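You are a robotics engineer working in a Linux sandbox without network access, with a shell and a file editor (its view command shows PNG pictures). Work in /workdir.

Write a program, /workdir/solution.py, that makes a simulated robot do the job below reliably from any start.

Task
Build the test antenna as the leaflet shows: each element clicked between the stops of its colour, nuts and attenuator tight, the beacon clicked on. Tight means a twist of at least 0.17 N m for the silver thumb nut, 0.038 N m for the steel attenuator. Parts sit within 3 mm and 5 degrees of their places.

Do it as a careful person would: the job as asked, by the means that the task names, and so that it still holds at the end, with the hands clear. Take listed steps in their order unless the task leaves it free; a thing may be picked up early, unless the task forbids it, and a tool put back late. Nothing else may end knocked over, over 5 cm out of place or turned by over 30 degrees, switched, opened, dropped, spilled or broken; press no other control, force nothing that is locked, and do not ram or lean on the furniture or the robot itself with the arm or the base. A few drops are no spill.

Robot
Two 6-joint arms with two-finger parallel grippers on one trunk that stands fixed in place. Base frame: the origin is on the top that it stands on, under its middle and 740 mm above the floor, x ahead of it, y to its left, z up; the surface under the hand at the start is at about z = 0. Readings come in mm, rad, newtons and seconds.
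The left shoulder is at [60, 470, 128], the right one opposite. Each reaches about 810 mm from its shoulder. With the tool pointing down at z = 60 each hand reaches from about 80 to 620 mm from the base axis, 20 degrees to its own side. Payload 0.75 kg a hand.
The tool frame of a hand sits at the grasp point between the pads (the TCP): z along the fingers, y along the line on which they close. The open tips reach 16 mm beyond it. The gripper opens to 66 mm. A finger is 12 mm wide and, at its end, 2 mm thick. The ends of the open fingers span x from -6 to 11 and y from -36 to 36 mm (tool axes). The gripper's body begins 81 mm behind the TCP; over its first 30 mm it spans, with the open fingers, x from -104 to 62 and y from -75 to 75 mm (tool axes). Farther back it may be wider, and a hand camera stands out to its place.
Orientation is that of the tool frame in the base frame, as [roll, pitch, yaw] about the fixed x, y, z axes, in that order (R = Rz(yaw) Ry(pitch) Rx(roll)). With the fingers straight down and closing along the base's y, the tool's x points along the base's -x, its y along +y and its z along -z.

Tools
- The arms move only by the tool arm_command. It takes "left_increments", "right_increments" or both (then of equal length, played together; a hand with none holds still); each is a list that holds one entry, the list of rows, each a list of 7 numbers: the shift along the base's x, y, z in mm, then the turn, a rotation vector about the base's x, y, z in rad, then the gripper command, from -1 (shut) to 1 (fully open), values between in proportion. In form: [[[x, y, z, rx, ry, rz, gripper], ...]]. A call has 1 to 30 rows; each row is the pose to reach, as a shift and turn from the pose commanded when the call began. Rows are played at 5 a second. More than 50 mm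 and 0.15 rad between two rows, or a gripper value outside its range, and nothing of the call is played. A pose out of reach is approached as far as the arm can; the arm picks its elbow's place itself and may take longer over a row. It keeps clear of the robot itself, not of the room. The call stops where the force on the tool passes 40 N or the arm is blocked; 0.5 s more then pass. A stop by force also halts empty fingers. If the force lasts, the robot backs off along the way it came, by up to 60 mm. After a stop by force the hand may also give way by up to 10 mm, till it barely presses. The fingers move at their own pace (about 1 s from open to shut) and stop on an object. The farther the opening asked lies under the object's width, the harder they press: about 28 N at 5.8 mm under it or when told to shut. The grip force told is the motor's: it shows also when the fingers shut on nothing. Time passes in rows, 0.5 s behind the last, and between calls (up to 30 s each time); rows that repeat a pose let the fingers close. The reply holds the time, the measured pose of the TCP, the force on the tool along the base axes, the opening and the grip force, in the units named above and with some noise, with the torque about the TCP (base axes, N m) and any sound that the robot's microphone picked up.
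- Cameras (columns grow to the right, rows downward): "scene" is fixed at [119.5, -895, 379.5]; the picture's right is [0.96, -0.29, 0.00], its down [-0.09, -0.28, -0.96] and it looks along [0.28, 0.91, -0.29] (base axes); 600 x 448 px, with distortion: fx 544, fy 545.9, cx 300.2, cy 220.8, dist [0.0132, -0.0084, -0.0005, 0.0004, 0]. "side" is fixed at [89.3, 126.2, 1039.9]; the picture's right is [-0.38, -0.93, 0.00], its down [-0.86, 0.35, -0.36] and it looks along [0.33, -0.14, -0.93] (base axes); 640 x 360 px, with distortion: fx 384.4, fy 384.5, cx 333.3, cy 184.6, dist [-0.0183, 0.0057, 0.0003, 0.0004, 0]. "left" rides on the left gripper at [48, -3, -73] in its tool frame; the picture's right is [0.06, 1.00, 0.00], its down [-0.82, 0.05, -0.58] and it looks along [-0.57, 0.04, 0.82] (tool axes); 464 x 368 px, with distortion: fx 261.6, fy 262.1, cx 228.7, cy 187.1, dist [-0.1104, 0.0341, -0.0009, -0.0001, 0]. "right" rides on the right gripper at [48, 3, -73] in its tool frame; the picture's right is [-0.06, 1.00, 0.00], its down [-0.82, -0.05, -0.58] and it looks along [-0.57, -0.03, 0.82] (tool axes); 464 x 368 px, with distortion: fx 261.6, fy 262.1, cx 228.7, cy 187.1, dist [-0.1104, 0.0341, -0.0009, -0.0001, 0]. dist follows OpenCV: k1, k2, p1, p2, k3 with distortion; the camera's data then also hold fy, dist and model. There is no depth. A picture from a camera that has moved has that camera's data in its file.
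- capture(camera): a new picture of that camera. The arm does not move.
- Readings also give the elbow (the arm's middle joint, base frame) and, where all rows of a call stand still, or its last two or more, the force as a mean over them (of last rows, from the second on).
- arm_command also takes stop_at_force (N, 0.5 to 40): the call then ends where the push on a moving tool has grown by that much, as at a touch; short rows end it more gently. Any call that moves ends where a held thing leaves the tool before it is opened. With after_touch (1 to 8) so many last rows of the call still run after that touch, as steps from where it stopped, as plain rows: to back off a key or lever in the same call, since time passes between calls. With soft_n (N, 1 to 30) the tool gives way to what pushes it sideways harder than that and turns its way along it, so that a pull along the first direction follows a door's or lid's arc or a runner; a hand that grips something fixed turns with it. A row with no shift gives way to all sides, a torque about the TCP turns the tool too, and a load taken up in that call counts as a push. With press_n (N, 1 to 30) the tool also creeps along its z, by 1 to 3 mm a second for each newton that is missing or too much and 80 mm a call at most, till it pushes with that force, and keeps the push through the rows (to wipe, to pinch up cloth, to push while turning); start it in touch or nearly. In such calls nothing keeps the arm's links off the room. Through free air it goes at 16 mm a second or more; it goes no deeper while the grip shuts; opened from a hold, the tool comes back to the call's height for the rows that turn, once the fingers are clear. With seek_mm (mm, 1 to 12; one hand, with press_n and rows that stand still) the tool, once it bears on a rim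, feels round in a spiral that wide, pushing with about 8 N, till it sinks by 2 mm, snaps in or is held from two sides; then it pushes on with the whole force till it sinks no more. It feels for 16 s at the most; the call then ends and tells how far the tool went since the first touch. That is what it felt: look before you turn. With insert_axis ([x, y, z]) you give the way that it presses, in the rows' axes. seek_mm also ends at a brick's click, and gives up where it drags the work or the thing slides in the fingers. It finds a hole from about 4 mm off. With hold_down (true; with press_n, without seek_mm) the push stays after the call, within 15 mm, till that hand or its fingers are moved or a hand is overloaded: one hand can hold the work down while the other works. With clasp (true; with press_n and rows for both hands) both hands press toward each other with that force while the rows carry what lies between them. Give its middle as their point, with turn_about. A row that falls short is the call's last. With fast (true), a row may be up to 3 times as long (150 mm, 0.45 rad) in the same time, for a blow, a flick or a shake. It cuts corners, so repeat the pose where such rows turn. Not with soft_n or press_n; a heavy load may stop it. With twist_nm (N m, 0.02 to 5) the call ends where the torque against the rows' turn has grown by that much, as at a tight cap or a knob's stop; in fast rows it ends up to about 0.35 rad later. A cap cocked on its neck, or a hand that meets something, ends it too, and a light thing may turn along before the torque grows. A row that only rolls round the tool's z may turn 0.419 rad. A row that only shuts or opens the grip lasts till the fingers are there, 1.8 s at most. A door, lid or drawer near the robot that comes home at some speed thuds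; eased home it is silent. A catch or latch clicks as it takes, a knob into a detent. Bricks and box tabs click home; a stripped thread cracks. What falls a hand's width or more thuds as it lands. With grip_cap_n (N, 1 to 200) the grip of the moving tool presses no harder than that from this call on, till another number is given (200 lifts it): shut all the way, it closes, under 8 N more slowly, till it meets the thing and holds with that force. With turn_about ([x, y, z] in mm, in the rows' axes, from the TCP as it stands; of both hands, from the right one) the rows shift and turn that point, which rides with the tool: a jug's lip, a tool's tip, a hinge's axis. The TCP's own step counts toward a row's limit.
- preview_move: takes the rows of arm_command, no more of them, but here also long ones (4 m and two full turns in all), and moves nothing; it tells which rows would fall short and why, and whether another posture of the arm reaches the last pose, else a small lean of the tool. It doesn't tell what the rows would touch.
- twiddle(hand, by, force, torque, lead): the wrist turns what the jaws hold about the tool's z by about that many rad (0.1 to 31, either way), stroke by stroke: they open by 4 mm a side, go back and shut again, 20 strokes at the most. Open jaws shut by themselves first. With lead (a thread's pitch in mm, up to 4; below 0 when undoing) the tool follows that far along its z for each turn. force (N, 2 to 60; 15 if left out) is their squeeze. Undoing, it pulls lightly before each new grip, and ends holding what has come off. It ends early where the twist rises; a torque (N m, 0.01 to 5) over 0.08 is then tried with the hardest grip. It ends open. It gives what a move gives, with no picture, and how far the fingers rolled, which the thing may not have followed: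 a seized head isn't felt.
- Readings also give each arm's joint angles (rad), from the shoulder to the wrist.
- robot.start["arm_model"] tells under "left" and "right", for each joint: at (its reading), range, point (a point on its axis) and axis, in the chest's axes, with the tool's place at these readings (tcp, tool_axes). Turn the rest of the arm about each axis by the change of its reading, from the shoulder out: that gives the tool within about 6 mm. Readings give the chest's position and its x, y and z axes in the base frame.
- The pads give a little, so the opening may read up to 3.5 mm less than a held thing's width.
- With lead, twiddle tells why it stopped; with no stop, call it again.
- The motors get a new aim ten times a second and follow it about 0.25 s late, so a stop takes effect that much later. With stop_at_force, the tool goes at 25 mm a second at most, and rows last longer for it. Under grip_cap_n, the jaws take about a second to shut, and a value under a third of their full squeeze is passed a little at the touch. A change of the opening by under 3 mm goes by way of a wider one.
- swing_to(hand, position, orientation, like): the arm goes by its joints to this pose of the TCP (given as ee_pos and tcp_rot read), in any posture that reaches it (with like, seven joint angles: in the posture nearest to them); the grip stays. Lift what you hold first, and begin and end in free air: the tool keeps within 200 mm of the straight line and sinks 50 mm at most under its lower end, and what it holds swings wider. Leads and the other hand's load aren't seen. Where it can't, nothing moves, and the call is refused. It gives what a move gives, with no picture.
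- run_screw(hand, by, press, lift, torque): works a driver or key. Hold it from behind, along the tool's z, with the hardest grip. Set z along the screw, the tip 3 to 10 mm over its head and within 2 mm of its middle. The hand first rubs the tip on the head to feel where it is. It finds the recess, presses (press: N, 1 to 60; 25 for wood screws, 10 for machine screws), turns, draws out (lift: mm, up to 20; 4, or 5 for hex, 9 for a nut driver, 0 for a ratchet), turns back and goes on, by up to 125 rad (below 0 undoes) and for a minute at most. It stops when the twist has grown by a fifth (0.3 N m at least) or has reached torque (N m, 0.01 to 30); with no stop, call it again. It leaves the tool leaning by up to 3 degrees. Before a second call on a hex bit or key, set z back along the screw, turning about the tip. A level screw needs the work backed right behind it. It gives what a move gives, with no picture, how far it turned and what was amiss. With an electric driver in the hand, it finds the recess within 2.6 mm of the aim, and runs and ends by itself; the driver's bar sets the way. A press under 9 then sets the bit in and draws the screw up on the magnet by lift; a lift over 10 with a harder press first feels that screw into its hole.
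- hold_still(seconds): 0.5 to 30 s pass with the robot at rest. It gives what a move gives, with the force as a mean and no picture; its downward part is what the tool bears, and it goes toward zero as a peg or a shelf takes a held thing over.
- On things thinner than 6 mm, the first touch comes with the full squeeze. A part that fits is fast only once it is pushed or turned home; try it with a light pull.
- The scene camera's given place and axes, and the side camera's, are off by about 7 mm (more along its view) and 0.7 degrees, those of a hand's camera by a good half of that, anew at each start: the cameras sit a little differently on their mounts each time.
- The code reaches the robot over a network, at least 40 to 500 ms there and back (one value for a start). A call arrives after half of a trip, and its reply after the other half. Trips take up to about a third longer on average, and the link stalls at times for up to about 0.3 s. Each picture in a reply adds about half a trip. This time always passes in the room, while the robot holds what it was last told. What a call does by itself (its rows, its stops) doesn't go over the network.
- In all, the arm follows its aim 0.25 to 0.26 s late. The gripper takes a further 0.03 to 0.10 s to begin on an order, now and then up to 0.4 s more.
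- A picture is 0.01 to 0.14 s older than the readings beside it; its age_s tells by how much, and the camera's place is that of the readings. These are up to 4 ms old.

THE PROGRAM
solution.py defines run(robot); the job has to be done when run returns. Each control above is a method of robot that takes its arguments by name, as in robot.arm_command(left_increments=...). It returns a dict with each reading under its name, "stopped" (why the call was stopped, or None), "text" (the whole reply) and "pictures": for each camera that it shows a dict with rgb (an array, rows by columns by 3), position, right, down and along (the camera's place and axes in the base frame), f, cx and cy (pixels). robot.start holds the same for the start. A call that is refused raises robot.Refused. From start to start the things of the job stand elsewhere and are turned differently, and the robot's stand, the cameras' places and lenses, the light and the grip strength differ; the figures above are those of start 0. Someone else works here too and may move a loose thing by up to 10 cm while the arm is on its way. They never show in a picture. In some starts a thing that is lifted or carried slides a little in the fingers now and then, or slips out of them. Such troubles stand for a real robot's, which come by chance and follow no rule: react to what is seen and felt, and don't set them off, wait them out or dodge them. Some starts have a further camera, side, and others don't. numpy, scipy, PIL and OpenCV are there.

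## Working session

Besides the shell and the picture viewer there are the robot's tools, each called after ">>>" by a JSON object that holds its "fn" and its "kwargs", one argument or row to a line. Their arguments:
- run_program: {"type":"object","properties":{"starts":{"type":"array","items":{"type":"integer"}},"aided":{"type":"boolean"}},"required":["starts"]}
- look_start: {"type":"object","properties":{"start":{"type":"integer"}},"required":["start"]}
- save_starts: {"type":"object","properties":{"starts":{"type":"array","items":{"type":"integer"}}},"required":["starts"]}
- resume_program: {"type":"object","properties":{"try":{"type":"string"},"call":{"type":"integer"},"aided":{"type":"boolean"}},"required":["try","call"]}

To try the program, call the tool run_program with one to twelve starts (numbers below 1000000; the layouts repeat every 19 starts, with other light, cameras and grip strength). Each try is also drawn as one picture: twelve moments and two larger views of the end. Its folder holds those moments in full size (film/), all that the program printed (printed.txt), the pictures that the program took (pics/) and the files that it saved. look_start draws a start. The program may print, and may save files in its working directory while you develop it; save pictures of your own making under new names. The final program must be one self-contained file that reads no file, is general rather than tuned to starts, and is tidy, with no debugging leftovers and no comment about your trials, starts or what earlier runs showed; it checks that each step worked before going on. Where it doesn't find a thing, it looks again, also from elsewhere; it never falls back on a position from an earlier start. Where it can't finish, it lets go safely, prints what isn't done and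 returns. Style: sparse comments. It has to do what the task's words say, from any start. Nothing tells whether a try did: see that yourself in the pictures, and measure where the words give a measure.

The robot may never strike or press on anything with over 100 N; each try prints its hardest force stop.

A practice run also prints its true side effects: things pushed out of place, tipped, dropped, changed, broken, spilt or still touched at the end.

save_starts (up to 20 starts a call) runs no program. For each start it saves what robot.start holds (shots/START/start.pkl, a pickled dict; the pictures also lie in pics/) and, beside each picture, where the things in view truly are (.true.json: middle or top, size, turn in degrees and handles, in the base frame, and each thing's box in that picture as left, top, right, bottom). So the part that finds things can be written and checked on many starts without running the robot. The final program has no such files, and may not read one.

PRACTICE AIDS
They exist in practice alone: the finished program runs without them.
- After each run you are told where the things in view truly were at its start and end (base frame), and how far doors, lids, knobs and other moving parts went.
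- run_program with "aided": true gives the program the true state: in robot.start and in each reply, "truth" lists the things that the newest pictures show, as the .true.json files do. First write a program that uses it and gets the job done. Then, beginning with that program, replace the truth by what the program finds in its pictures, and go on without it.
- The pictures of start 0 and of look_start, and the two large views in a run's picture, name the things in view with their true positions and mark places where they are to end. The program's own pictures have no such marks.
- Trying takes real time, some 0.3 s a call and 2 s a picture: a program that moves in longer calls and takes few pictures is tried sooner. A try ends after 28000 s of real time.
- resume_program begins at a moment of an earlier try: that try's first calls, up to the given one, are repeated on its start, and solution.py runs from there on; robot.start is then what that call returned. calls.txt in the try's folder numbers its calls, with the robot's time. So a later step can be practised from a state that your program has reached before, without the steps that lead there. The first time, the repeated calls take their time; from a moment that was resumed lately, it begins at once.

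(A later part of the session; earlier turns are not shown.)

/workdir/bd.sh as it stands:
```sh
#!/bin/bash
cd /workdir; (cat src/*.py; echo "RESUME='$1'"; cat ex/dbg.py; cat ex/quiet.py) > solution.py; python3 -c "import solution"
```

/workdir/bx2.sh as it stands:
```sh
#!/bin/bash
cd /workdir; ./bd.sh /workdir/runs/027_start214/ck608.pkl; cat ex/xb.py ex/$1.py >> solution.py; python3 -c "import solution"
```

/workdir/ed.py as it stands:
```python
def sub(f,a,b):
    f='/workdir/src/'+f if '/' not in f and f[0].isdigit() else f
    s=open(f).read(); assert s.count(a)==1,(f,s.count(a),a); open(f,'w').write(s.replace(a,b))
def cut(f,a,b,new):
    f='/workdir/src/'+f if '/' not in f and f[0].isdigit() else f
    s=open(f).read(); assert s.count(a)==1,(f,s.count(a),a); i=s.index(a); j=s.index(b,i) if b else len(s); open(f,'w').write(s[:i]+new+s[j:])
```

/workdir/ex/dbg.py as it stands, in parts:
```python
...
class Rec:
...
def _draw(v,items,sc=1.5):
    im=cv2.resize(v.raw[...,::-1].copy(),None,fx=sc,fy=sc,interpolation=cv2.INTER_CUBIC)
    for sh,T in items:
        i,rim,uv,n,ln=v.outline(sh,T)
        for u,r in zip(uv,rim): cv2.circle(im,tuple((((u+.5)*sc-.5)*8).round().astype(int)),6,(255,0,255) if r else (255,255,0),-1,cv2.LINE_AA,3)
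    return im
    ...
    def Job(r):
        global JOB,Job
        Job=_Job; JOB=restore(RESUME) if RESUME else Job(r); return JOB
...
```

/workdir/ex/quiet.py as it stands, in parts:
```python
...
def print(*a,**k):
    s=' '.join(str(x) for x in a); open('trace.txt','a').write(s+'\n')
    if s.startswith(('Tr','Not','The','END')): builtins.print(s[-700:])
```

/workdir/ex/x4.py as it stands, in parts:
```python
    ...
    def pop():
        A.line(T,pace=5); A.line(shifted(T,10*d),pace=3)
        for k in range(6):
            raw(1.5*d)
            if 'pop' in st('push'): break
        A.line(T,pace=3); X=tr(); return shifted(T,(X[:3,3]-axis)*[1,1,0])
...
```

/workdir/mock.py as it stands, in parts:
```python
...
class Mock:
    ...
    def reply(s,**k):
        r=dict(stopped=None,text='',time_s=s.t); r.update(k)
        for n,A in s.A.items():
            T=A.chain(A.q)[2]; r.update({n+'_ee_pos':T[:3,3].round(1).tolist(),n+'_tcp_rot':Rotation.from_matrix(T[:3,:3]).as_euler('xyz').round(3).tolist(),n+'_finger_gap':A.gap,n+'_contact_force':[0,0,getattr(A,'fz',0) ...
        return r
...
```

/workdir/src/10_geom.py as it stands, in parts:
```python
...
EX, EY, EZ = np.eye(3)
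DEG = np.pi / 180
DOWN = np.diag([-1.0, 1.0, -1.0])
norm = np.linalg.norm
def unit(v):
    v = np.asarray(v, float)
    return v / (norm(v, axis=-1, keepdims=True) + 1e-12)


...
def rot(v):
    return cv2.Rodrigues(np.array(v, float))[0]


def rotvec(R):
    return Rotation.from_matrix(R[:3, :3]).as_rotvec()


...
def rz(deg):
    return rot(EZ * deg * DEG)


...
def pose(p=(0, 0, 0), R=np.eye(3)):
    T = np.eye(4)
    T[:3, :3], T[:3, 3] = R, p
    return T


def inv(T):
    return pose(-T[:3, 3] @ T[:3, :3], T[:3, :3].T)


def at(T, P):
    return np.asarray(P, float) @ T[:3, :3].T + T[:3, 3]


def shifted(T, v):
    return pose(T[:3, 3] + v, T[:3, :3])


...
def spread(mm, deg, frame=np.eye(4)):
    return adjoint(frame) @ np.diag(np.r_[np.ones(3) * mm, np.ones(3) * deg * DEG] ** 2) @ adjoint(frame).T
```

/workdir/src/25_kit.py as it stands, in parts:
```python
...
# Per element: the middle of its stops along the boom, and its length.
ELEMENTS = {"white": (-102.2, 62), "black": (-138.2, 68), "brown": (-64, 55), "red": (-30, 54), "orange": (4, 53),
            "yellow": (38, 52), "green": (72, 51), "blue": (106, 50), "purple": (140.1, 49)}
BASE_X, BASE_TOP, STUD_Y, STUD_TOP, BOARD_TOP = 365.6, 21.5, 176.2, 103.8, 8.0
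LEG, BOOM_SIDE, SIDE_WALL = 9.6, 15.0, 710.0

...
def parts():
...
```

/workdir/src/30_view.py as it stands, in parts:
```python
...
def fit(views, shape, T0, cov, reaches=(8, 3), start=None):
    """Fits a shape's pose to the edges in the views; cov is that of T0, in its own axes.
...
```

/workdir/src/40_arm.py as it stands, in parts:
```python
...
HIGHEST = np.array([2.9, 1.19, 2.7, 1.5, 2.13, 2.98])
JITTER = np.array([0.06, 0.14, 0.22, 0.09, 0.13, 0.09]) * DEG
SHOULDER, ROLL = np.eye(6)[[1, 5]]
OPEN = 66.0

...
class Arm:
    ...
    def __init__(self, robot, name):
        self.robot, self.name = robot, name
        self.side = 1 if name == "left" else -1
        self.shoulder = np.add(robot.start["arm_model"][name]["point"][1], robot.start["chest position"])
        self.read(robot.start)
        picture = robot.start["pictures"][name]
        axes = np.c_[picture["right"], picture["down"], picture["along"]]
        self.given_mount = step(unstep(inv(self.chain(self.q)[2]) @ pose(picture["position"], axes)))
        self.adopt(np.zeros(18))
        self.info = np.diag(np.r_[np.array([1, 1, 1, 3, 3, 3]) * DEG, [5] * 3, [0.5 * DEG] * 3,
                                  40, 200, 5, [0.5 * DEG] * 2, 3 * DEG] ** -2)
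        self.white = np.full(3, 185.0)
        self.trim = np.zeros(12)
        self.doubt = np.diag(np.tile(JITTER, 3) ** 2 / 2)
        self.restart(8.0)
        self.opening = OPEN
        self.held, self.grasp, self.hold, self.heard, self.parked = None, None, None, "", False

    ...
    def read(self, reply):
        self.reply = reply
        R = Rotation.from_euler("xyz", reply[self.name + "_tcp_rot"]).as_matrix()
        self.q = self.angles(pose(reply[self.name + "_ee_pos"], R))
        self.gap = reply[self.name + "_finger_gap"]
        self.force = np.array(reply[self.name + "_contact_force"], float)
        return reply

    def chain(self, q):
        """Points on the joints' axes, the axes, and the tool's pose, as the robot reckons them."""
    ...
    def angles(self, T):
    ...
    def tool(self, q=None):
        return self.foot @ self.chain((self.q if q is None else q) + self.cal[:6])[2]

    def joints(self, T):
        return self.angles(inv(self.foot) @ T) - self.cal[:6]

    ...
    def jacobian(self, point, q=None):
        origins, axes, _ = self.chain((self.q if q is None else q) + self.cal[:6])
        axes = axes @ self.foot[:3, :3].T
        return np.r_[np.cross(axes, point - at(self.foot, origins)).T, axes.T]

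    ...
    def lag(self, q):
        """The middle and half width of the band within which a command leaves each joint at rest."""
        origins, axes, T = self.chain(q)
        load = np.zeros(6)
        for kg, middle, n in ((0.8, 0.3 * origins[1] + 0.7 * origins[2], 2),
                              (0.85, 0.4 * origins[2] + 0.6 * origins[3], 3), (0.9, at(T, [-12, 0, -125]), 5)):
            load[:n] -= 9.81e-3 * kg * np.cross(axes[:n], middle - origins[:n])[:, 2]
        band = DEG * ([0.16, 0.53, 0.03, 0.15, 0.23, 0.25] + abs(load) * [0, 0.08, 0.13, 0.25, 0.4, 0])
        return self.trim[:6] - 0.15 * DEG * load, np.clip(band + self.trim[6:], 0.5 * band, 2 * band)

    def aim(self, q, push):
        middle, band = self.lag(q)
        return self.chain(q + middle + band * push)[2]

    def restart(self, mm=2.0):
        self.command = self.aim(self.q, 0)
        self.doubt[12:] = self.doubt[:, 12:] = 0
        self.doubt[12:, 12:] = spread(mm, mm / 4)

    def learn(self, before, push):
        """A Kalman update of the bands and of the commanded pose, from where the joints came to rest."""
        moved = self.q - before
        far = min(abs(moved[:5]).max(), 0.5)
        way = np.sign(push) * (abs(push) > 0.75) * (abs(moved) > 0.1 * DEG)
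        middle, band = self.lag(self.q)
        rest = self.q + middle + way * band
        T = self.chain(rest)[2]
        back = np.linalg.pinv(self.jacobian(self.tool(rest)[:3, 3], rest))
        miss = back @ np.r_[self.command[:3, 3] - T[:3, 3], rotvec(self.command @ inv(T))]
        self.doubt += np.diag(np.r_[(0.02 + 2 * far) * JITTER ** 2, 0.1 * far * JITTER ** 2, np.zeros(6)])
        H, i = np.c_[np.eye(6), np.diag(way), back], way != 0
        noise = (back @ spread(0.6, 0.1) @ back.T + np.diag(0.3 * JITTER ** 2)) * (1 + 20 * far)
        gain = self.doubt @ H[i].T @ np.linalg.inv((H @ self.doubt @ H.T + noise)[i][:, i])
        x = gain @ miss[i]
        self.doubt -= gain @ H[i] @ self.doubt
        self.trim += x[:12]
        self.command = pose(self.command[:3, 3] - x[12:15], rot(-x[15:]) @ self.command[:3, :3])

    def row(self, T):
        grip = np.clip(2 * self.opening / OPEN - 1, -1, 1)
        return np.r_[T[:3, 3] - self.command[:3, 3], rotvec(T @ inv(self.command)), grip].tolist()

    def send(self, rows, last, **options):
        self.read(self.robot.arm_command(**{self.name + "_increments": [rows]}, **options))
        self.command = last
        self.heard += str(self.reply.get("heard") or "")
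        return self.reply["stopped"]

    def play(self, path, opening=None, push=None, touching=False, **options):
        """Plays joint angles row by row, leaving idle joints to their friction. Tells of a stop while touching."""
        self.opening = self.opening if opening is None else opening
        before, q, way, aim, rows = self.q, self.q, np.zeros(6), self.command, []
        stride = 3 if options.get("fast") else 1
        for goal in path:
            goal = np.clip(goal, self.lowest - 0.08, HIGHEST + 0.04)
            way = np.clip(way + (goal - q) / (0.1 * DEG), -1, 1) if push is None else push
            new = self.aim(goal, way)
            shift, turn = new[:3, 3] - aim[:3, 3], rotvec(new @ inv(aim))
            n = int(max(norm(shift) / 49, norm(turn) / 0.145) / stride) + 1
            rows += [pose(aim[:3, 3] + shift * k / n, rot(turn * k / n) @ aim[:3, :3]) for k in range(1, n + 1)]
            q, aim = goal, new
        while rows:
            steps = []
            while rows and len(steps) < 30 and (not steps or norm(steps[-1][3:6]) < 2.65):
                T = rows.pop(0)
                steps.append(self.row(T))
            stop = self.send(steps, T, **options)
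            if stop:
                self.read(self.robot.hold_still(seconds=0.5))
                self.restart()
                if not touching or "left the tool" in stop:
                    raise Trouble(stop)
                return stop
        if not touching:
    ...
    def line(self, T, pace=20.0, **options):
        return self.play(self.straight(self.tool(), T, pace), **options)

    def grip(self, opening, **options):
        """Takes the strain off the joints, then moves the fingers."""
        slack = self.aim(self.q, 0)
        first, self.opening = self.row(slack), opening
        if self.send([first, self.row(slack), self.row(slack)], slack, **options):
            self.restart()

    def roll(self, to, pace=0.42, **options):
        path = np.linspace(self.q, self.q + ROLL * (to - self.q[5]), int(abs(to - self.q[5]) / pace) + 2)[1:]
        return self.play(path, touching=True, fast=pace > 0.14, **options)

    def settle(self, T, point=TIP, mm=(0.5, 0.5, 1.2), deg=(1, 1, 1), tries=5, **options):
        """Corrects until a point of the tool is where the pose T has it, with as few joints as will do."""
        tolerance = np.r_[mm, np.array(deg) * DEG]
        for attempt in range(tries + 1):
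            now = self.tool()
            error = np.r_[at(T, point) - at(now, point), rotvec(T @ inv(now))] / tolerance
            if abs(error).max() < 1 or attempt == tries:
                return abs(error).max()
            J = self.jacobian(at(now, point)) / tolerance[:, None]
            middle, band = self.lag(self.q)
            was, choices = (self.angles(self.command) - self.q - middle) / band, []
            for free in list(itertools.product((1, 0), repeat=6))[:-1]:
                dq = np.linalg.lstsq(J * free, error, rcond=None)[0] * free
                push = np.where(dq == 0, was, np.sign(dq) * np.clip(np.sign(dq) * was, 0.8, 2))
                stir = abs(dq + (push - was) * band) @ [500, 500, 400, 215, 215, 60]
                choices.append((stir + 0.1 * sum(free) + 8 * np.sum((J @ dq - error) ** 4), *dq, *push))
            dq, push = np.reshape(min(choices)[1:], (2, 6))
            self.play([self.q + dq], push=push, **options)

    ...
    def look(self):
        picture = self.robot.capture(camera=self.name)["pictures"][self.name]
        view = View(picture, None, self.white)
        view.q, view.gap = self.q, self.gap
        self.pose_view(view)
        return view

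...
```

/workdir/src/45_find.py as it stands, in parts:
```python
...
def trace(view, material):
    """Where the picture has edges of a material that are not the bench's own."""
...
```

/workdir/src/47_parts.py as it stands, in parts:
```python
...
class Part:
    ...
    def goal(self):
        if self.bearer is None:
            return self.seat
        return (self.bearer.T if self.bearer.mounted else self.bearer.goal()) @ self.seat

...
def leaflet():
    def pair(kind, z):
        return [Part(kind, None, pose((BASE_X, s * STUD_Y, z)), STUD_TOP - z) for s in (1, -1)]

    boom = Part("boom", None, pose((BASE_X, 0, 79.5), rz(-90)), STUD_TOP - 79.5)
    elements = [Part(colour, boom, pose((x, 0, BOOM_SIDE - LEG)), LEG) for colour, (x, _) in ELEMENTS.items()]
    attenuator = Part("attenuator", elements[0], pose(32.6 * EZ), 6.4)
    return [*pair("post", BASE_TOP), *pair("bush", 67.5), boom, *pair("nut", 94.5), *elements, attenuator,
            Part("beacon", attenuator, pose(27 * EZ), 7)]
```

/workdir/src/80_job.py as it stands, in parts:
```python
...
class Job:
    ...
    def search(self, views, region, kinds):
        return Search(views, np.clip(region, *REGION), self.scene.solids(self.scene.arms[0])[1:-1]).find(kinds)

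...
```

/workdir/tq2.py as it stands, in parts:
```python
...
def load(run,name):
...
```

View /workdir/v/r.png

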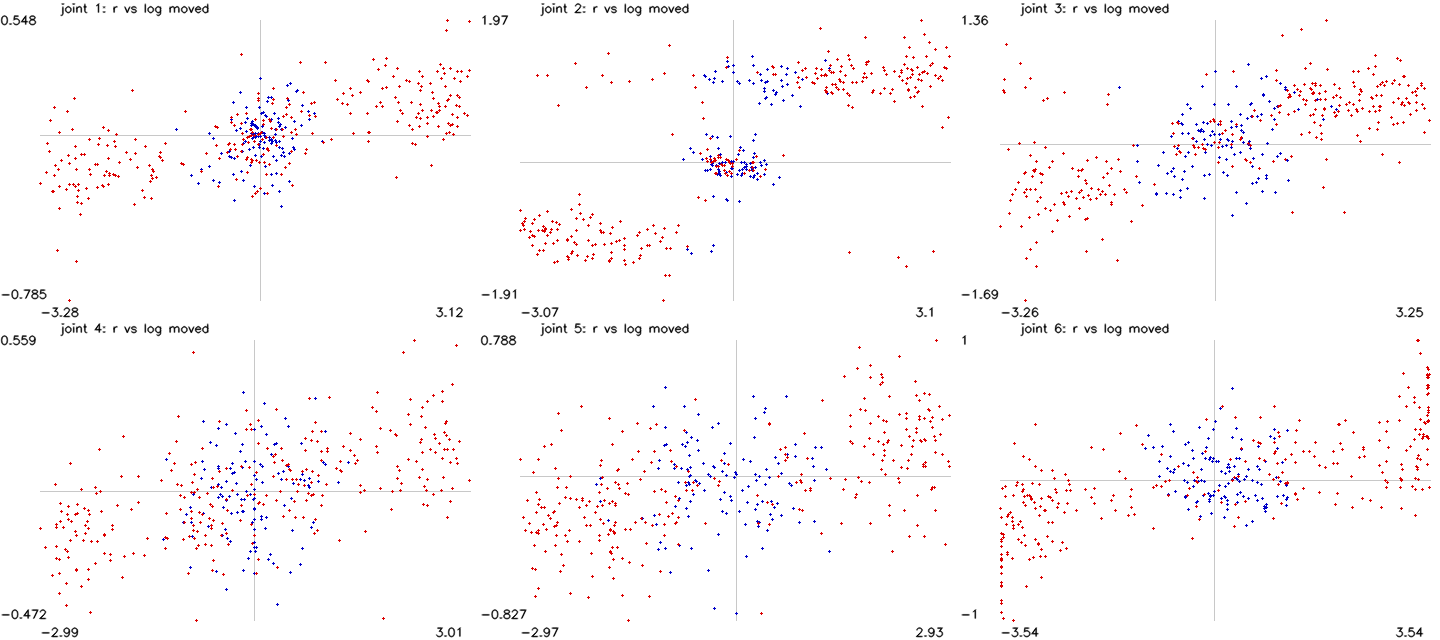

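```bash
cd /workdir && python3 - <<'E'
from ed import *
f='40_arm.py'
cut(f,"    def restart(self","    def send(self",'''    def restart(self, mm=2.0):
        self.command = shifted(self.aim(self.q, 0), -3 * EZ)
        self.doubt[12:] = self.doubt[:, 12:] = 0
        self.doubt[12:, 12:] = spread(mm, mm / 4)

    def learn(self, before, push):
        """A Kalman update of the bands and of the commanded pose, from where the joints came to rest."""
        moved = self.q - before
        far = min(abs(moved[:5]).max(), 0.5)
        way = np.sign(push) * (abs(push) > 0.75) * (abs(moved) > 0.1 * DEG)
        middle, band = self.lag(self.q)
        rest = self.q + middle + way * band
        T = self.chain(rest)[2]
        back = np.linalg.pinv(self.jacobian(self.tool(rest)[:3, 3], rest))
        miss = back @ np.r_[self.command[:3, 3] - T[:3, 3], rotvec(self.command @ inv(T))]
        miss -= np.clip(miss, -0.8 * band, 0.8 * band) * (way == 0)
        self.doubt += np.diag(np.r_[(0.01 + 0.5 * far) * JITTER ** 2, 0.05 * far * JITTER ** 2, np.zeros(6)])
        H = np.c_[np.eye(6), np.diag(way), back[:, :3], back[:, 3:] @ T[:3, :3]][miss != 0]
        noise = np.diag((JITTER ** 2 * (1 + 2 * far + (way == 0)))[miss != 0])
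        gain = self.doubt @ H.T @ np.linalg.inv(H @ self.doubt @ H.T + noise)
        x = gain @ miss[miss != 0]
        self.doubt -= gain @ H @ self.doubt
        self.trim += x[:12]
        self.command = shifted(self.command @ pose(R=rot(-x[15:])), -x[12:15])

    def row(self, T, before=np.zeros(7)):
        turn = rotvec(T @ inv(self.command))
        turn = min(turn, turn - 2 * np.pi * unit(turn), key=lambda v: norm(v - before[3:6]))
        return np.r_[T[:3, 3] - self.command[:3, 3], turn, np.clip(2 * self.opening / OPEN - 1, -1, 1)].tolist()

''')
sub(f,"JITTER = np.array([0.06, 0.14, 0.22, 0.09, 0.13, 0.09]) * DEG","JITTER = np.array([0.11, 0.17, 0.24, 0.14, 0.21, 0.24]) * DEG")
sub(f,"np.tile(JITTER, 3) ** 2 / 2","np.tile(JITTER, 3) ** 2 / 4")
sub(f,"""norm(steps[-1][3:6]) < 2.65):
                T = rows.pop(0)
                steps.append(self.row(T))""","""norm(steps[-1][3:6]) < 1.7 + stride):
                T = rows.pop(0)
                steps.append(self.row(T, *steps[-1:]))""")
cut(f,"    def roll(self","    def settle",'''    def roll(self, to, pace=0.41, **options):
        path = np.linspace(self.q, self.q + ROLL * (to - self.q[5]), int(abs(to - self.q[5]) / pace) + 2)[1:]
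        return self.play(path, touching=not self.opening, fast=pace > 0.14, **options)

''')
E
python3 - <<'E'
import re,numpy as np
for s in (214,226):
    k=None
    for l in open(f'/workdir/runs/027_start{s}/trace.txt'):
        m=re.search(r'carry (\w+)',l)
        if m: k=m[1]+' '+l.split()[5]
        if ' confirm ' in l or ' aim ' in l: print(s,k,' '.join(l.split()[1:4]),end='\n' if 'confirm' in l else ' | ')
import pickle
L=pickle.load(open('/workdir/runs/027_start214/log.pkl','rb')); seen={}
for n,k,r in L[590:622]:
    for x in r.get('truth') or []: seen[x['name'],x['centre'][1]>0]=x
for x in seen.values(): print(x['name'],x['centre'],x['foot_top_z'])
E
```

```text
214 post left aim 0.50 0.0,0.4,-0.0 | 214 post left confirm 0.77 0.7,0.1,0.1
214 post right aim 0.54 -0.7,-0.2,-0.0 | 214 post right confirm 0.79 0.2,1.2,0.3
214 bush left aim 0.84 -0.9,-0.1,0.0 | 214 bush left confirm 0.92 -1.3,-0.5,0.8
214 bush right aim 0.77 -0.7,-0.4,-0.0 | 214 bush right confirm 0.92 -0.1,-0.3,0.5
214 boom right aim 0.79 -0.4,0.1,0.0 | 214 boom right confirm 0.90 -0.8,0.1,0.4
214 nut left aim 0.55 -0.4,-0.1,-0.0 | 214 nut left confirm 0.90 -0.8,-0.2,0.7
214 nut right aim 0.61 0.1,-0.5,-0.0 | 214 nut right confirm 0.83 0.8,0.4,-0.1
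214 white left aim 0.92 -0.5,0.3,1.5 | 214 white left confirm 0.87 -0.4,0.4,1.4
214 black left aim 0.90 -1.3,0.7,1.1 | 214 black left confirm 0.85 -0.8,0.7,-0.4
214 brown right aim 0.74 -0.0,0.0,0.7 | 214 brown right confirm 0.82 0.1,0.0,-0.2
214 red left aim 0.89 -0.2,0.3,1.4 | 214 red left confirm 0.87 0.0,0.9,2.1
214 orange right aim 0.88 -0.4,0.1,0.3 | 214 orange right confirm 0.81 0.0,0.3,1.5
214 yellow left aim 0.80 0.3,0.1,2.0 | 214 yellow left confirm 0.78 0.5,-0.5,2.7
214 green right aim 0.86 -0.7,0.0,0.4 | 214 green right confirm 0.84 -0.6,-0.1,0.9
214 blue right aim 0.84 -0.9,0.1,0.8 | 214 blue right confirm 0.83 -0.5,-0.3,0.9
214 purple right aim 0.77 -0.5,0.3,0.9 | 214 purple right confirm 0.83 -0.5,0.1,0.6
214 attenuator left aim 0.84 -0.2,-0.2,1.1 | 226 post left aim 0.65 -0.4,-0.1,-0.0 | 226 post left confirm 0.74 -0.8,0.6,0.1
226 post right aim 0.59 -0.6,0.1,-0.0 | 226 post right confirm 0.72 -1.1,-0.1,-0.1
226 bush left aim 0.78 -0.5,0.2,-0.0 | 226 bush left confirm 0.91 -0.3,-0.4,0.5
226 bush right aim 0.81 -1.0,-0.2,0.0 | 226 bush right confirm 0.91 -1.0,0.1,0.7
226 boom right aim 0.79 -0.5,-0.2,-0.1 | 226 boom right confirm 0.88 -0.1,0.2,0.2
226 nut left aim 0.46 -0.5,-0.3,-0.0 | 226 nut left confirm 0.90 -0.8,-0.3,0.5
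226 nut right aim 0.64 -0.8,0.5,0.0 | 226 nut right confirm 0.84 -0.7,-0.0,-0.1
226 white left aim 0.85 -1.3,0.3,0.9 | 226 white left confirm 0.88 -0.8,0.2,1.5
226 black right aim 0.93 0.1,0.7,0.9 | 226 black right confirm 0.81 0.0,0.7,1.1
226 brown right aim 0.89 -0.5,0.4,0.6 | 226 brown right confirm 0.81 -0.7,0.2,-0.4
226 red right aim 0.90 -0.8,0.3,0.3 | 226 red right confirm 0.83 -0.8,0.0,1.0
226 orange right aim 0.78 -1.0,0.1,0.8 | 226 orange right confirm 0.83 -0.9,0.1,0.9
226 yellow right aim 0.84 -1.2,0.2,0.9 | 226 yellow right confirm 0.86 -1.2,0.4,1.2
226 green right aim 0.84 -1.1,-0.0,0.6 | 226 green right confirm 0.78 -1.2,0.4,1.1
226 blue right aim 0.83 -0.9,0.1,0.6 | 226 blue right confirm 0.84 -1.5,0.4,0.3
226 purple right aim 0.80 -1.2,0.1,0.9 | 226 purple right confirm 0.82 -1.3,0.1,0.0
226 attenuator right aim 0.88 -0.1,0.5,0.3 | aluminium boom [365.0, -9.0, 89.0] [80.0, 98.0]
black post [366.0, 166.0, 45.0] [22.0, 68.0]
cream bush [366.0, 166.0, 74.0] [68.0, 80.0]
black post [366.0, -185.0, 45.0] [22.0, 68.0]
cream bush [365.0, -186.0, 74.0] [68.0, 80.0]
silver thumb nut [365.0, 166.0, 102.0] [95.0, 109.0]
silver thumb nut [366.0, -186.0, 102.0] [95.0, 109.0]
black reflector [365.0, 129.0, 102.0] [86.0, 118.0]
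white dipole [365.0, 93.0, 105.0] [86.0, 125.0]
brown director [365.0, 55.0, 102.0] [86.0, 118.0]
red director [365.0, 21.0, 102.0] [86.0, 118.0]
orange director [365.0, -13.0, 102.0] [86.0, 118.0]
yellow director [365.0, -47.0, 102.0] [86.0, 118.0]
green director [365.0, -81.0, 102.0] [86.0, 118.0]
blue director [365.0, -115.0, 102.0] [86.0, 118.0]
purple director [365.0, -149.0, 102.0] [86.0, 118.0]
```

```bash
cd /workdir && python3 - <<'E'
from ed import *
sub('25_kit.py','"white": (-102.2, 62), "black": (-138.2, 68)','"white": (-102, 62), "black": (-138, 68)')
sub('25_kit.py','(140.1, 49)','(140, 49)')
sub('25_kit.py','365.6, 21.5, 176.2, 103.8, 8.0','365.0, 22.0, 176.0, 104.0, 8.0')
sub('25_kit.py','LEG, BOOM_SIDE, SIDE_WALL = 9.6,','LEG, BOOM_SIDE, SIDE_WALL = 9.0,')
sub('47_parts.py','pose((BASE_X, 0, 79.5), rz(-90)), STUD_TOP - 79.5','pose((BASE_X, 0, 80), rz(-90)), STUD_TOP - 80')
sub('47_parts.py','"bush", 67.5), boom, *pair("nut", 94.5)','"bush", 68), boom, *pair("nut", 95)')
E
cat > ex/xb.py <<'E'
def setup(R):
    global J,S,W,A,P,D,axis
    J=Job(R); S=J.scene; W=J.worker; A=S.arms[0]; R.n=629
    for a in S.arms: a.read(R.start); a.trim[:]=0; a.doubt=np.diag(np.tile(JITTER,3)**2/4); a.restart()
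    A.opening=23.6; A.parked=False
    for p in S.parts:
        if p.mounted: p.T=p.goal()
    P=S.parts[-2]; D=P.bearer; axis=P.goal()[:3,3]+[-.5,.5,0]; P.T=None; A.heard=''
def tr(z=2):
    v=S.look(A); t=[(x['name'][:5],x['centre'],x['yaw'],x['tilt']) for x in REC.log[-1][2]['truth'] if 'atten' in x['name'] or 'dipole' in x['name']]
    T,_,sc=fit([v],P.shape,pose(axis+z*EZ),spread(np.array([.6,.6,3]),.5),(8,4,3)); print('   att',T[:3,3]-axis,'%.2f'%sc,t); cv2.imwrite('d%04d.jpg'%REC.n,_draw(v,[(P.shape,T)],2)); return T
def st(tag):
    T=A.tool(); print(REC.n,tag,at(T,12*EZ)-axis,'r',(A.angles(A.command)-A.q-A.lag(A.q)[0])/DEG,'F',A.force.round(),'M',A.reply['left_moment'][2],'g',A.gap,A.reply['left_grasp_force'],A.heard); h=A.heard; A.heard=''; return h
def raw(d,**k):
    T=shifted(A.command,d); A.send([A.row(T)],T,**k)
def over(yaw,z): return pose(axis+(25.9+z)*EZ,rz(yaw)@DOWN)
def centre(q5,z,c=None):
    A.roll(q5); q=A.joints(pose((axis if c is None else c)+(25.9+z)*EZ,DOWN)); T=A.tool(q+ROLL*(q5-q[5])); A.settle(T,12*EZ,mm=(.6,.6,2),deg=(1,1,5),tries=6); return T
E
cat > ex/x5.py <<'E'
def _run(R):
    setup(R); A.grip(34)
    for q in (0,-1.5,-2.7,-1,.7,2.4): A.roll(q); st('roll')
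    for cap in (1,1,2,2,3,3,3,3,3,3):
        centre(2.4,0); A.grip(24); st('open'); tr(); A.grip(0,grip_cap_n=cap); st('shut%d'%cap); A.roll(-2.3); st('turned'); A.grip(24)
    for cap in (8,12,17,24,200):
        centre(2.4,-1); A.grip(24); tr(0); A.grip(0,grip_cap_n=2); st('shut'); A.grip(0,grip_cap_n=cap); st('shut%d'%cap)
        for q in (2.2,2.0): A.roll(q,.05); st('tight')
        A.grip(24)
    centre(2.4,0); tr(0)
E
./bx2.sh x5
```

```text
(no output)
```

>>> {"fn": "resume_program", "kwargs": {
  "try": "027_start214",
  "call": 629,
  "aided": true
}}

```text
start 214: the program ran to its end; ended at 1217 s after 48 calls; force stops 0; side effects: yg attenuator is still touched; picture: runs/032_start214/film.png
truly, at the start (base frame, mm): aluminium boom middle [273.0, -10.0, 24.0], turned -90.0 degrees; black post middle [626.0, 288.0, 23.0], turned -82.0 degrees; cream bush middle [472.0, 168.0, 14.0], turned -106.0 degrees; black post middle [466.0, -300.0, 31.0], turned 178.0 degrees; cream bush middle [150.0, -213.0, 6.0], turned 148.0 degrees; silver thumb nut middle [312.0, 144.0, 15.0], turned -1.0 degrees; silver thumb nut middle [305.0, -256.0, 15.0], turned 76.0 degrees; black reflector middle [177.0, -287.0, 16.0], turned -173.0 degrees; white dipole middle [499.0, 260.0, 20.0], turned -13.0 degrees; brown director middle [389.0, -351.0, 24.0], turned 36.0 degrees; red director middle [190.0, 338.0, 16.0], turned -171.0 degrees; orange director middle [496.0, -124.0, 16.0], turned -168.0 degrees; yellow director middle [185.0, 208.0, 16.0], turned -39.0 degrees; green director middle [166.0, -154.0, 16.0], turned 165.0 degrees; blue director middle [240.0, 293.0, 24.0], turned -106.0 degrees; purple director middle [182.0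, 126.0, 16.0], turned 167.0 degrees
truly, at the end (base frame, mm): aluminium boom middle [365.0, -9.0, 89.0], turned -90.0 degrees; black post middle [366.0, 166.0, 45.0], turned 8.0 degrees; cream bush middle [366.0, 166.0, 74.0], turned -169.0 degrees; black post middle [366.0, -185.0, 45.0], turned 55.0 degrees; cream bush middle [366.0, -186.0, 74.0], turned -138.0 degrees; silver thumb nut middle [365.0, 166.0, 102.0], turned 71.0 degrees; silver thumb nut middle [366.0, -186.0, 102.0], turned 180.0 degrees; black reflector middle [365.0, 129.0, 102.0], turned -91.0 degrees; white dipole middle [369.0, 92.0, 108.0], turned 90.0 degrees; brown director middle [365.0, 55.0, 102.0], turned 91.0 degrees; red director middle [365.0, 21.0, 102.0], turned 91.0 degrees; orange director middle [365.0, -13.0, 102.0], turned -89.0 degrees; yellow director middle [365.0, -47.0, 102.0], turned -89.0 degrees; green director middle [365.0, -81.0, 102.0], turned -90.0 degrees; blue director middle [365.0, -115.0, 102.0], turned 89.0 degrees; purple director middle [365.0, -149.0, 102.0], turned 88.0 degrees
run(REC)
         ~~~~^^^^^
  File "solution.py", line 1894, in _run
    centre(2.4,0); A.grip(24); st('open'); tr(); A.grip(0,grip_cap_n=cap); st('shut%d'%cap); A.roll(-2.3); st('turned'); A.grip(24)
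                                                                                             ~~~~~~^^^^^^
  File "solution.py", line 659, in roll
    return self.play(path, touching=not self.opening, fast=pace > 0.14, **options)
           ~~~~~~~~~^^^^^^^^^^^^^^^^^^^^^^^^^^^^^^^^^^^^^^^^^^^^^^^^^^^^^^^^^^^^^^
  File "solution.py", line 627, in play
    raise Trouble(stop)
<run_path>.Trouble: stopped in row 6 (left hand): the held thing left the tool; the commanded pose is now the measured one

END real 142 calls 677 t1217 cpu 2
```

```bash
cd /workdir && cut -c1-130 runs/032_start214/trace.txt | tr -s ' '
```

```text
631 roll [ 1.6 1.8 17.8] r [ 0.1 0.1 -0. 0.1 0. -0.4] F [-0. 1. -1.] M 0.0 g 34.4 0.1 
632 roll [ 2.7 1.3 16.1] r [-0. -0.2 0.1 0.2 0.3 -0.3] F [ 1. -1. -1.] M 0.01 g 34.4 0.1 
633 roll [ 2.6 0.8 16.4] r [-0. -0. 0.1 -0.1 -0. -0. ] F [ 2. -3. 0.] M 0.02 g 34.4 0.0 
634 roll [ 3.6 0.5 16.3] r [-0.1 0. -0. 0.2 0.3 0.4] F [ 4. -6. 2.] M -0.01 g 34.4 0.1 
635 roll [ 3.9 1.4 16.4] r [ 0. 0.1 -0.1 0.2 0. 0.5] F [ 1. 1. -2.] M 0.0 g 34.4 0.0 
636 roll [ 4.5 0.7 16.7] r [ 0. -0.1 0.2 -0. 0. 0.4] F [ 3. -3. 1.] M -0.05 g 34.4 0.0 
640 open [-0.6 -0. 13.8] r [ 0. -0.1 0.1 -0. -0.2 0. ] F [-2. 2. -3.] M -0.02 g 24.2 0.1 
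 att [0.3 0.1 3.6] 0.83 [('white', [365.0, 93.0, 105.0], 90.0, 0)]
642 shut1 [ 0.7 -0.3 14.4] r [ 0.1 -0. 0.2 0.1 0. -0. ] F [ 4. -5. 2.] M 0.01 g 13.8 3.8 
643 turned [ 1.1 0.3 14.5] r [ 0. 0. -0. 0.1 0. -0.6] F [ 4. -2. 1.] M 0.04 g 13.8 3.1 
647 open [-0.4 0.3 13.7] r [-0. -0. 0.1 -0.1 -0.3 0.1] F [-5. 6. -4.] M 0.0 g 24.0 0.0 
 att [ 0.3 -0.1 3.2] 0.81 [('white', [365.0, 93.0, 105.0], 90.0, 0)]
649 shut1 [ 0.5 0.1 14.3] r [ 0. 0.1 0. 0.1 0.1 -0.1] F [ 3. -3. 1.] M 0.0 g 13.7 3.3 
 HEARD 650 pop
650 turned [ 0.5 -0.7 14.4] r [ 0. 0. -0. -0.2 0.2 -0.5] F [-1. 2. -1.] M -0.01 g 13.6 2.0 pop
654 open [ 0.1 -0.2 12.6] r [-0. -0. 0.1 0.1 -0.1 -0. ] F [-2. 2. -2.] M 0.04 g 24.8 0.2 
 att [ 0.4 -0.2 3.8] 0.81 [('white', [365.0, 93.0, 107.0], 89.0, 0)]
656 shut2 [ 0.2 -0.5 13. ] r [ 0. 0. 0.1 -0.1 0. 0.1] F [ 2. -2. 1.] M 0.03 g 13.3 3.6 
657 turned [ 0.3 -1.2 13.3] r [ 0. 0. 0. -0.1 0.1 -0.3] F [-0. 2. 0.] M 0.0 g 13.4 4.1 
661 open [-0.2 -0.4 15.1] r [ 0. -0. 0.1 0. -0.1 0. ] F [-2. 3. -2.] M 0.04 g 24.5 0.2 
 att [ 0.5 -0.3 3.5] 0.81 [('white', [365.0, 93.0, 107.0], 90.0, 0)]
663 shut2 [ 0.3 -0.8 15.4] r [ 0. -0.1 0.2 0. -0. 0. ] F [-1. 1. 0.] M -0.01 g 13.2 3.5 
664 turned [ 0.3 -2. 17.3] r [-0.1 0.1 0.2 -0.1 0.1 -0.8] F [-0. -0. 0.] M 0.04 g 13.8 2.4 
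673 open [-0. -0.8 13.4] r [-0. -0. 0.1 0. -0.1 -0. ] F [-2. 4. -2.] M -0.01 g 23.7 0.1 
 att [0.3 0.1 3. ] 0.82 [('white', [365.0, 93.0, 107.0], 90.0, 0)]
675 shut3 [ 0.1 -1.1 13.8] r [-0. 0. 0. 0. 0.1 -0. ] F [0. 1. 0.] M 0.02 g 13.1 3.6 
 STOP 676 stopped in row 6 (left hand): the held thing left the tool; the commanded pose is now the measured one
Traceback (most recent call last):
 File "solution.py", line 1865, in run
 try: _run(REC)
 ~~~~^^^^^
 File "solution.py", line 1894, in _run
 centre(2.4,0); A.grip(24); st('open'); tr(); A.grip(0,grip_cap_n=cap); st('shut%d'%cap); A.roll(-2.3); st('turned'); A.grip(24
 ~~~~~~^^^^^^
 File "solution.py", line 659, in roll
 return self.play(path, touching=not self.opening, fast=pace > 0.14, **options)
 ~~~~~~~~~^^^^^^^^^^^^^^^^^^^^^^^^^^^^^^^^^^^^^^^^^^^^^^^^^^^^^^^^^^^^^^
 File "solution.py", line 627, in play
 raise Trouble(stop)
<run_path>.Trouble: stopped in row 6 (left hand): the held thing left the tool; the commanded pose is now the measured one

END real 142 calls 677 t1217 cpu 2
```

```bash
cd /workdir && python3 - <<'E'
from ed import *
f='40_arm.py'
sub(f,'''    def aim(self, q, push):
        middle, band = self.lag(q)
        return self.chain(q + middle + band * push)[2]
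''','''    def aim(self, q, push, press=0.0):
        """The command for joint angles q, each pushed toward an edge of its band, and bearing down by press (N)."""
        middle, band = self.lag(q)
        if press:
            middle = middle - GIVE * press * self.jacobian(self.tool(q)[:3, 3], q)[2] / 1000
        return self.chain(q + middle + band * push)[2]
''')
sub(f,"self.trim[:6] - 0.15 * DEG * load","self.trim[:6] - GIVE * load")
sub(f,"OPEN = 66.0","OPEN, GIVE = 66.0, 0.15 * DEG")
sub(f,"push=None, touching=False, **options):","push=None, touching=False, press=0.0, **options):")
sub(f,"new = self.aim(goal, way)","new = self.aim(goal, way, press)")
cut(f,"    def roll(self","    def settle",'''    def roll(self, to, pace=0.41, press=0.0, **options):
        path = np.linspace(self.q, self.q + ROLL * (to - self.q[5]), int(abs(to - self.q[5]) / pace) + 2)
        push = ROLL * np.sign(to - self.q[5]) + SHOULDER * bool(press)
        return self.play([path[0], *path] if press else path[1:], push=push, touching=not self.opening, press=press,
                         fast=pace > 0.14, **options)

''')
E
cat >> ex/xb.py <<'E'
def resnap():
    A.grip(34); T=over(0,0); A.roll(A.joints(T)[5]); A.settle(T,12*EZ); G=shifted(T,-24*EZ); A.line(G,pace=5); A.settle(G,12*EZ); A.grip(0,grip_cap_n=12); st('dip shut')
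    for n in (5,10,15):
        A.play([A.q],push=SHOULDER,press=n,touching=True)
        if 'snap' in st('press%d'%n): break
    A.grip(34); A.line(T,pace=5); st('resnapped')
E
cat > ex/x6.py <<'E'
def _run(R):
    setup(R); A.grip(34)
    for q in (-1.5,-2.7,.7): A.roll(q)
    def stroke(s,cap,press,pace=.41):
        centre(2.35*s,0); A.grip(0,grip_cap_n=cap); h=st('shut%d'%cap); A.roll(-2.35*s,pace,press); h+=st('turned %d'%s); A.grip(24)
        if 'pop' in h+A.heard: resnap()
    for s in (1,1,1,1,-1,-1,-1,1,1,1): stroke(s,3,5)
    tr()
    for k in range(2): stroke(1,2,5); tr()
    for cap in (6,10,15,24,200):
        centre(2.4,-1); tr(0); A.grip(0,grip_cap_n=2); A.play([A.q],push=SHOULDER,press=3,touching=True,grip_cap_n=cap); h=st('shut%d'%cap)
        for q in (2.3,2.2,2.1): A.roll(q,.05,6); h+=st('tight')
        A.grip(24)
        if 'pop' in h+A.heard: resnap()
    centre(2.4,0); tr(0)
E
./bx2.sh x6
```

```text
(no output)
```

>>> {"fn": "resume_program", "kwargs": {
  "try": "027_start214",
  "call": 629,
  "aided": true
}}

```text
start 214: the program ran to its end; ended at 1397 s after 145 calls; force stops 0; side effects: none; picture: runs/033_start214/film.png
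truly, at the start (base frame, mm): aluminium boom middle [273.0, -10.0, 24.0], turned -90.0 degrees; black post middle [626.0, 288.0, 23.0], turned -82.0 degrees; cream bush middle [472.0, 168.0, 14.0], turned -106.0 degrees; black post middle [466.0, -300.0, 31.0], turned 178.0 degrees; cream bush middle [150.0, -213.0, 6.0], turned 148.0 degrees; silver thumb nut middle [312.0, 144.0, 15.0], turned -1.0 degrees; silver thumb nut middle [305.0, -256.0, 15.0], turned 76.0 degrees; black reflector middle [177.0, -287.0, 16.0], turned -173.0 degrees; white dipole middle [499.0, 260.0, 20.0], turned -13.0 degrees; brown director middle [389.0, -351.0, 24.0], turned 36.0 degrees; red director middle [190.0, 338.0, 16.0], turned -171.0 degrees; orange director middle [496.0, -124.0, 16.0], turned -168.0 degrees; yellow director middle [185.0, 208.0, 16.0], turned -39.0 degrees; green director middle [166.0, -154.0, 16.0], turned 165.0 degrees; blue director middle [240.0, 293.0, 24.0], turned -106.0 degrees; purple director middle [182.0, 126.0, 16.0], turned 167.0 degrees
truly, at the end (base frame, mm): aluminium boom middle [365.0, -9.0, 89.0], turned -90.0 degrees; black post middle [366.0, 166.0, 45.0], turned 8.0 degrees; cream bush middle [366.0, 166.0, 74.0], turned -169.0 degrees; black post middle [366.0, -185.0, 45.0], turned 55.0 degrees; cream bush middle [365.0, -186.0, 74.0], turned -138.0 degrees; silver thumb nut middle [365.0, 166.0, 102.0], turned 71.0 degrees; silver thumb nut middle [366.0, -186.0, 102.0], turned 180.0 degrees; black reflector middle [365.0, 129.0, 102.0], turned -91.0 degrees; white dipole middle [365.0, 93.0, 105.0], turned 90.0 degrees; brown director middle [365.0, 55.0, 102.0], turned 91.0 degrees; red director middle [365.0, 21.0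, 102.0], turned 91.0 degrees; orange director middle [365.0, -13.0, 102.0], turned -89.0 degrees; yellow director middle [365.0, -47.0, 102.0], turned -89.0 degrees; green director middle [365.0, -81.0, 102.0], turned -90.0 degrees; blue director middle [365.0, -115.0, 102.0], turned 89.0 degrees; purple director middle [365.0, -149.0, 102.0], turned 88.0 degrees
END real 452 calls 774 t1396 cpu 2
```

```bash
cd /workdir && sed 's/ r \[[^]]*\]//' runs/033_start214/trace.txt | cut -c1-130 | tr -s ' '
```

```text
637 shut3 [ 0.6 -0.2 14.1] F [ 0. -2. -0.] M 0.01 g 13.8 4.4 
638 turned 1 [0.8 0.3 9.3] F [-2. 3. 2.] M -0.02 g 13.5 3.0 
643 shut3 [ 0.1 -0.4 15.4] F [ 3. -4. 0.] M -0.01 g 13.1 3.1 
644 turned 1 [ 0.5 0.2 13.5] F [0. 1. 5.] M 0.04 g 13.6 3.5 
647 shut3 [ 0.3 0.1 13.3] F [ 4. -4. -1.] M 0.01 g 13.0 5.8 
648 turned 1 [ 0.4 0.1 12.5] F [ 1. -1. 7.] M -0.04 g 13.0 5.5 
652 shut3 [ 0.4 0.1 13.4] F [ 5. -4. 0.] M -0.02 g 13.1 3.6 
653 turned 1 [ 0.1 0.5 10.1] F [ 3. -4. 4.] M 0.04 g 13.5 2.5 
659 shut3 [-0.4 0.5 12.7] F [ 3. -3. -0.] M 0.02 g 13.8 4.6 
660 turned -1 [ 0.5 0.9 11.2] F [-3. 4. 3.] M -0.02 g 13.9 3.8 
664 shut3 [ 0.7 0.2 16.2] F [ 3. -3. 0.] M -0.02 g 13.6 4.0 
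665 turned -1 [ 0.6 0.1 14. ] F [-2. 2. 5.] M 0.0 g 13.3 3.2 
669 shut3 [ 0.6 0.2 15.2] F [-1. 1. 0.] M 0.01 g 13.0 4.0 
670 turned -1 [ 0.4 -0.1 14.5] F [ 2. -1. 6.] M -0.02 g 13.3 4.3 
673 shut3 [ 0.4 -0.1 15.1] F [ 2. -2. 1.] M -0.04 g 13.0 3.8 
674 turned 1 [ 0.9 0.2 14. ] F [-1. 2. 2.] M 0.02 g 13.0 4.3 
683 shut3 [ 0.5 -0.6 15. ] F [-2. 0. -0.] M 0.05 g 13.4 3.9 
684 turned 1 [ 0.9 0. 13.4] F [-0. 2. 4.] M 0.03 g 13.5 3.9 
 HEARD 687 pop
687 shut3 [ 0.1 -0.8 14.6] F [-2. 2. 0.] M -0.01 g 13.4 4.9 pop
688 turned 1 [ 0.2 -0.6 12. ] F [-2. 4. 2.] M 0.01 g 13.4 2.5 
694 dip shut [ 0. 0.2 -11. ] F [-4. 3. 1.] M 0.03 g 21.6 9.3 snap
695 press5 [ -0.1 0.2 -11.2] F [-4. 4. 6.] M 0.02 g 21.6 9.4 
696 press10 [ -0.1 0.2 -11.3] F [-6. 7. 6.] M -0.01 g 21.6 9.9 
697 press15 [ -0.1 0.2 -11.4] F [-4. 5. 12.] M -0.04 g 21.6 9.7 
699 resnapped [-0.1 0.6 14.2] F [ 1. -0. -5.] M 0.0 g 33.4 0.0 
 att [-0.1 0.4 2.1] 0.78 [('white', [365.0, 93.0, 105.0], 88.0, 0)]
702 shut2 [ 0.6 0.6 15.4] F [ 1. 1. -0.] M 0.01 g 13.1 4.1 
 HEARD 703 pop
703 turned 1 [ 0.5 0. 10.7] F [ 2. -0. 2.] M -0.02 g 13.3 2.4 pop
715 dip shut [ 0.3 0.4 -9.8] F [ 6. -7. 2.] M 0.01 g 21.4 10.1 
716 press5 [ 0.4 0.2 -9.9] F [-1. 0. 8.] M 0.0 g 21.4 10.1 snap
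718 resnapped [-0. 0.1 12.5] F [ 1. 0. -6.] M -0.03 g 34.4 0.2 
 att [-0.1 0.4 2.2] 0.80 [('white', [365.0, 93.0, 105.0], 90.0, 0)]
721 shut2 [ 0.6 0.2 13.1] F [ 4. -3. 0.] M -0.02 g 13.3 2.9 
722 turned 1 [-0.3 0.2 9.3] F [-2. 2. 3.] M -0.02 g 13.8 2.9 
 att [1. 0.1 2. ] 0.83 [('white', [365.0, 93.0, 105.0], 90.0, 0)]
 att [ 0.1 -0. 1.8] 0.82 [('white', [365.0, 93.0, 105.0], 90.0, 0)]
730 shut6 [ 0.1 0.1 14. ] F [-0. 1. 5.] M 0.0 g 13.5 4.1 
731 tight [ 0.3 0. 13. ] F [-1. 1. 5.] M 0.01 g 13.4 3.9 
732 tight [ 0.4 0.3 11.5] F [-1. 2. 3.] M 0.02 g 13.5 3.7 
733 tight [ 0.4 0.2 10.8] F [ 1. -1. 6.] M 0.04 g 13.6 3.6 
 att [ 0.1 -0. 1.6] 0.82 [('white', [365.0, 93.0, 105.0], 90.0, 0)]
738 shut10 [ 0.3 0.4 11.8] F [ 3. -3. 8.] M 0.0 g 13.3 8.6 
739 tight [ 0.2 0.5 11.2] F [ 1. -1. 6.] M 0.03 g 13.2 7.5 
740 tight [ 0.3 0.6 10.8] F [ 1. -0. 8.] M 0.07 g 13.3 8.1 
741 tight [ 0.4 0.6 10.4] F [ 2. -0. 7.] M 0.07 g 13.1 8.8 
 att [ 0.2 -0.1 1.8] 0.83 [('white', [365.0, 93.0, 105.0], 90.0, 0)]
747 shut15 [ 0.4 0. 13.8] F [-4. 6. 4.] M 0.03 g 13.0 14.7 
748 tight [ 0.4 -0.1 13.5] F [-1. 1. 8.] M 0.08 g 12.9 14.2 
749 tight [ 0.3 -0.3 13.4] F [-0. 0. 7.] M 0.09 g 12.9 14.4 
750 tight [ 0.3 -0.3 13.2] F [-2. -0. 8.] M 0.13 g 12.9 14.1 
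 att [ 0.3 -0.2 1.9] 0.84 [('white', [365.0, 93.0, 105.0], 90.0, 0)]
755 shut24 [ 0.5 -0.6 13.4] F [ 3. -6. 15.] M 0.0 g 13.1 17.8 
756 tight [ 0.3 -0.7 13.2] F [-0. 0. 7.] M 0.06 g 12.8 17.0 
757 tight [ 0.3 -0.7 13.1] F [-3. 4. 6.] M 0.08 g 12.8 17.5 
758 tight [ 0.3 -0.8 13.1] F [-4. 5. 6.] M 0.13 g 12.8 17.4 
 att [ 0.6 -0.3 1.7] 0.82 [('white', [365.0, 93.0, 105.0], 90.0, 0)]
768 shut200 [ 0.6 0.2 14.1] F [-6. 8. 2.] M -0.03 g 12.4 32.7 
769 tight [ 0.7 0.1 13.9] F [ 1. -1. 9.] M 0.06 g 12.3 32.6 
770 tight [ 0.6 0.1 13.8] F [ 1. -1. 8.] M 0.12 g 12.3 32.9 
771 tight [ 0.4 -0.2 13.7] F [ 0. -2. 11.] M 0.21 g 12.3 32.7 
 att [ 0.3 -0.4 2.1] 0.84 [('white', [365.0, 93.0, 105.0], 90.0, 0)]
END real 452 calls 774 t1396 cpu 2
```

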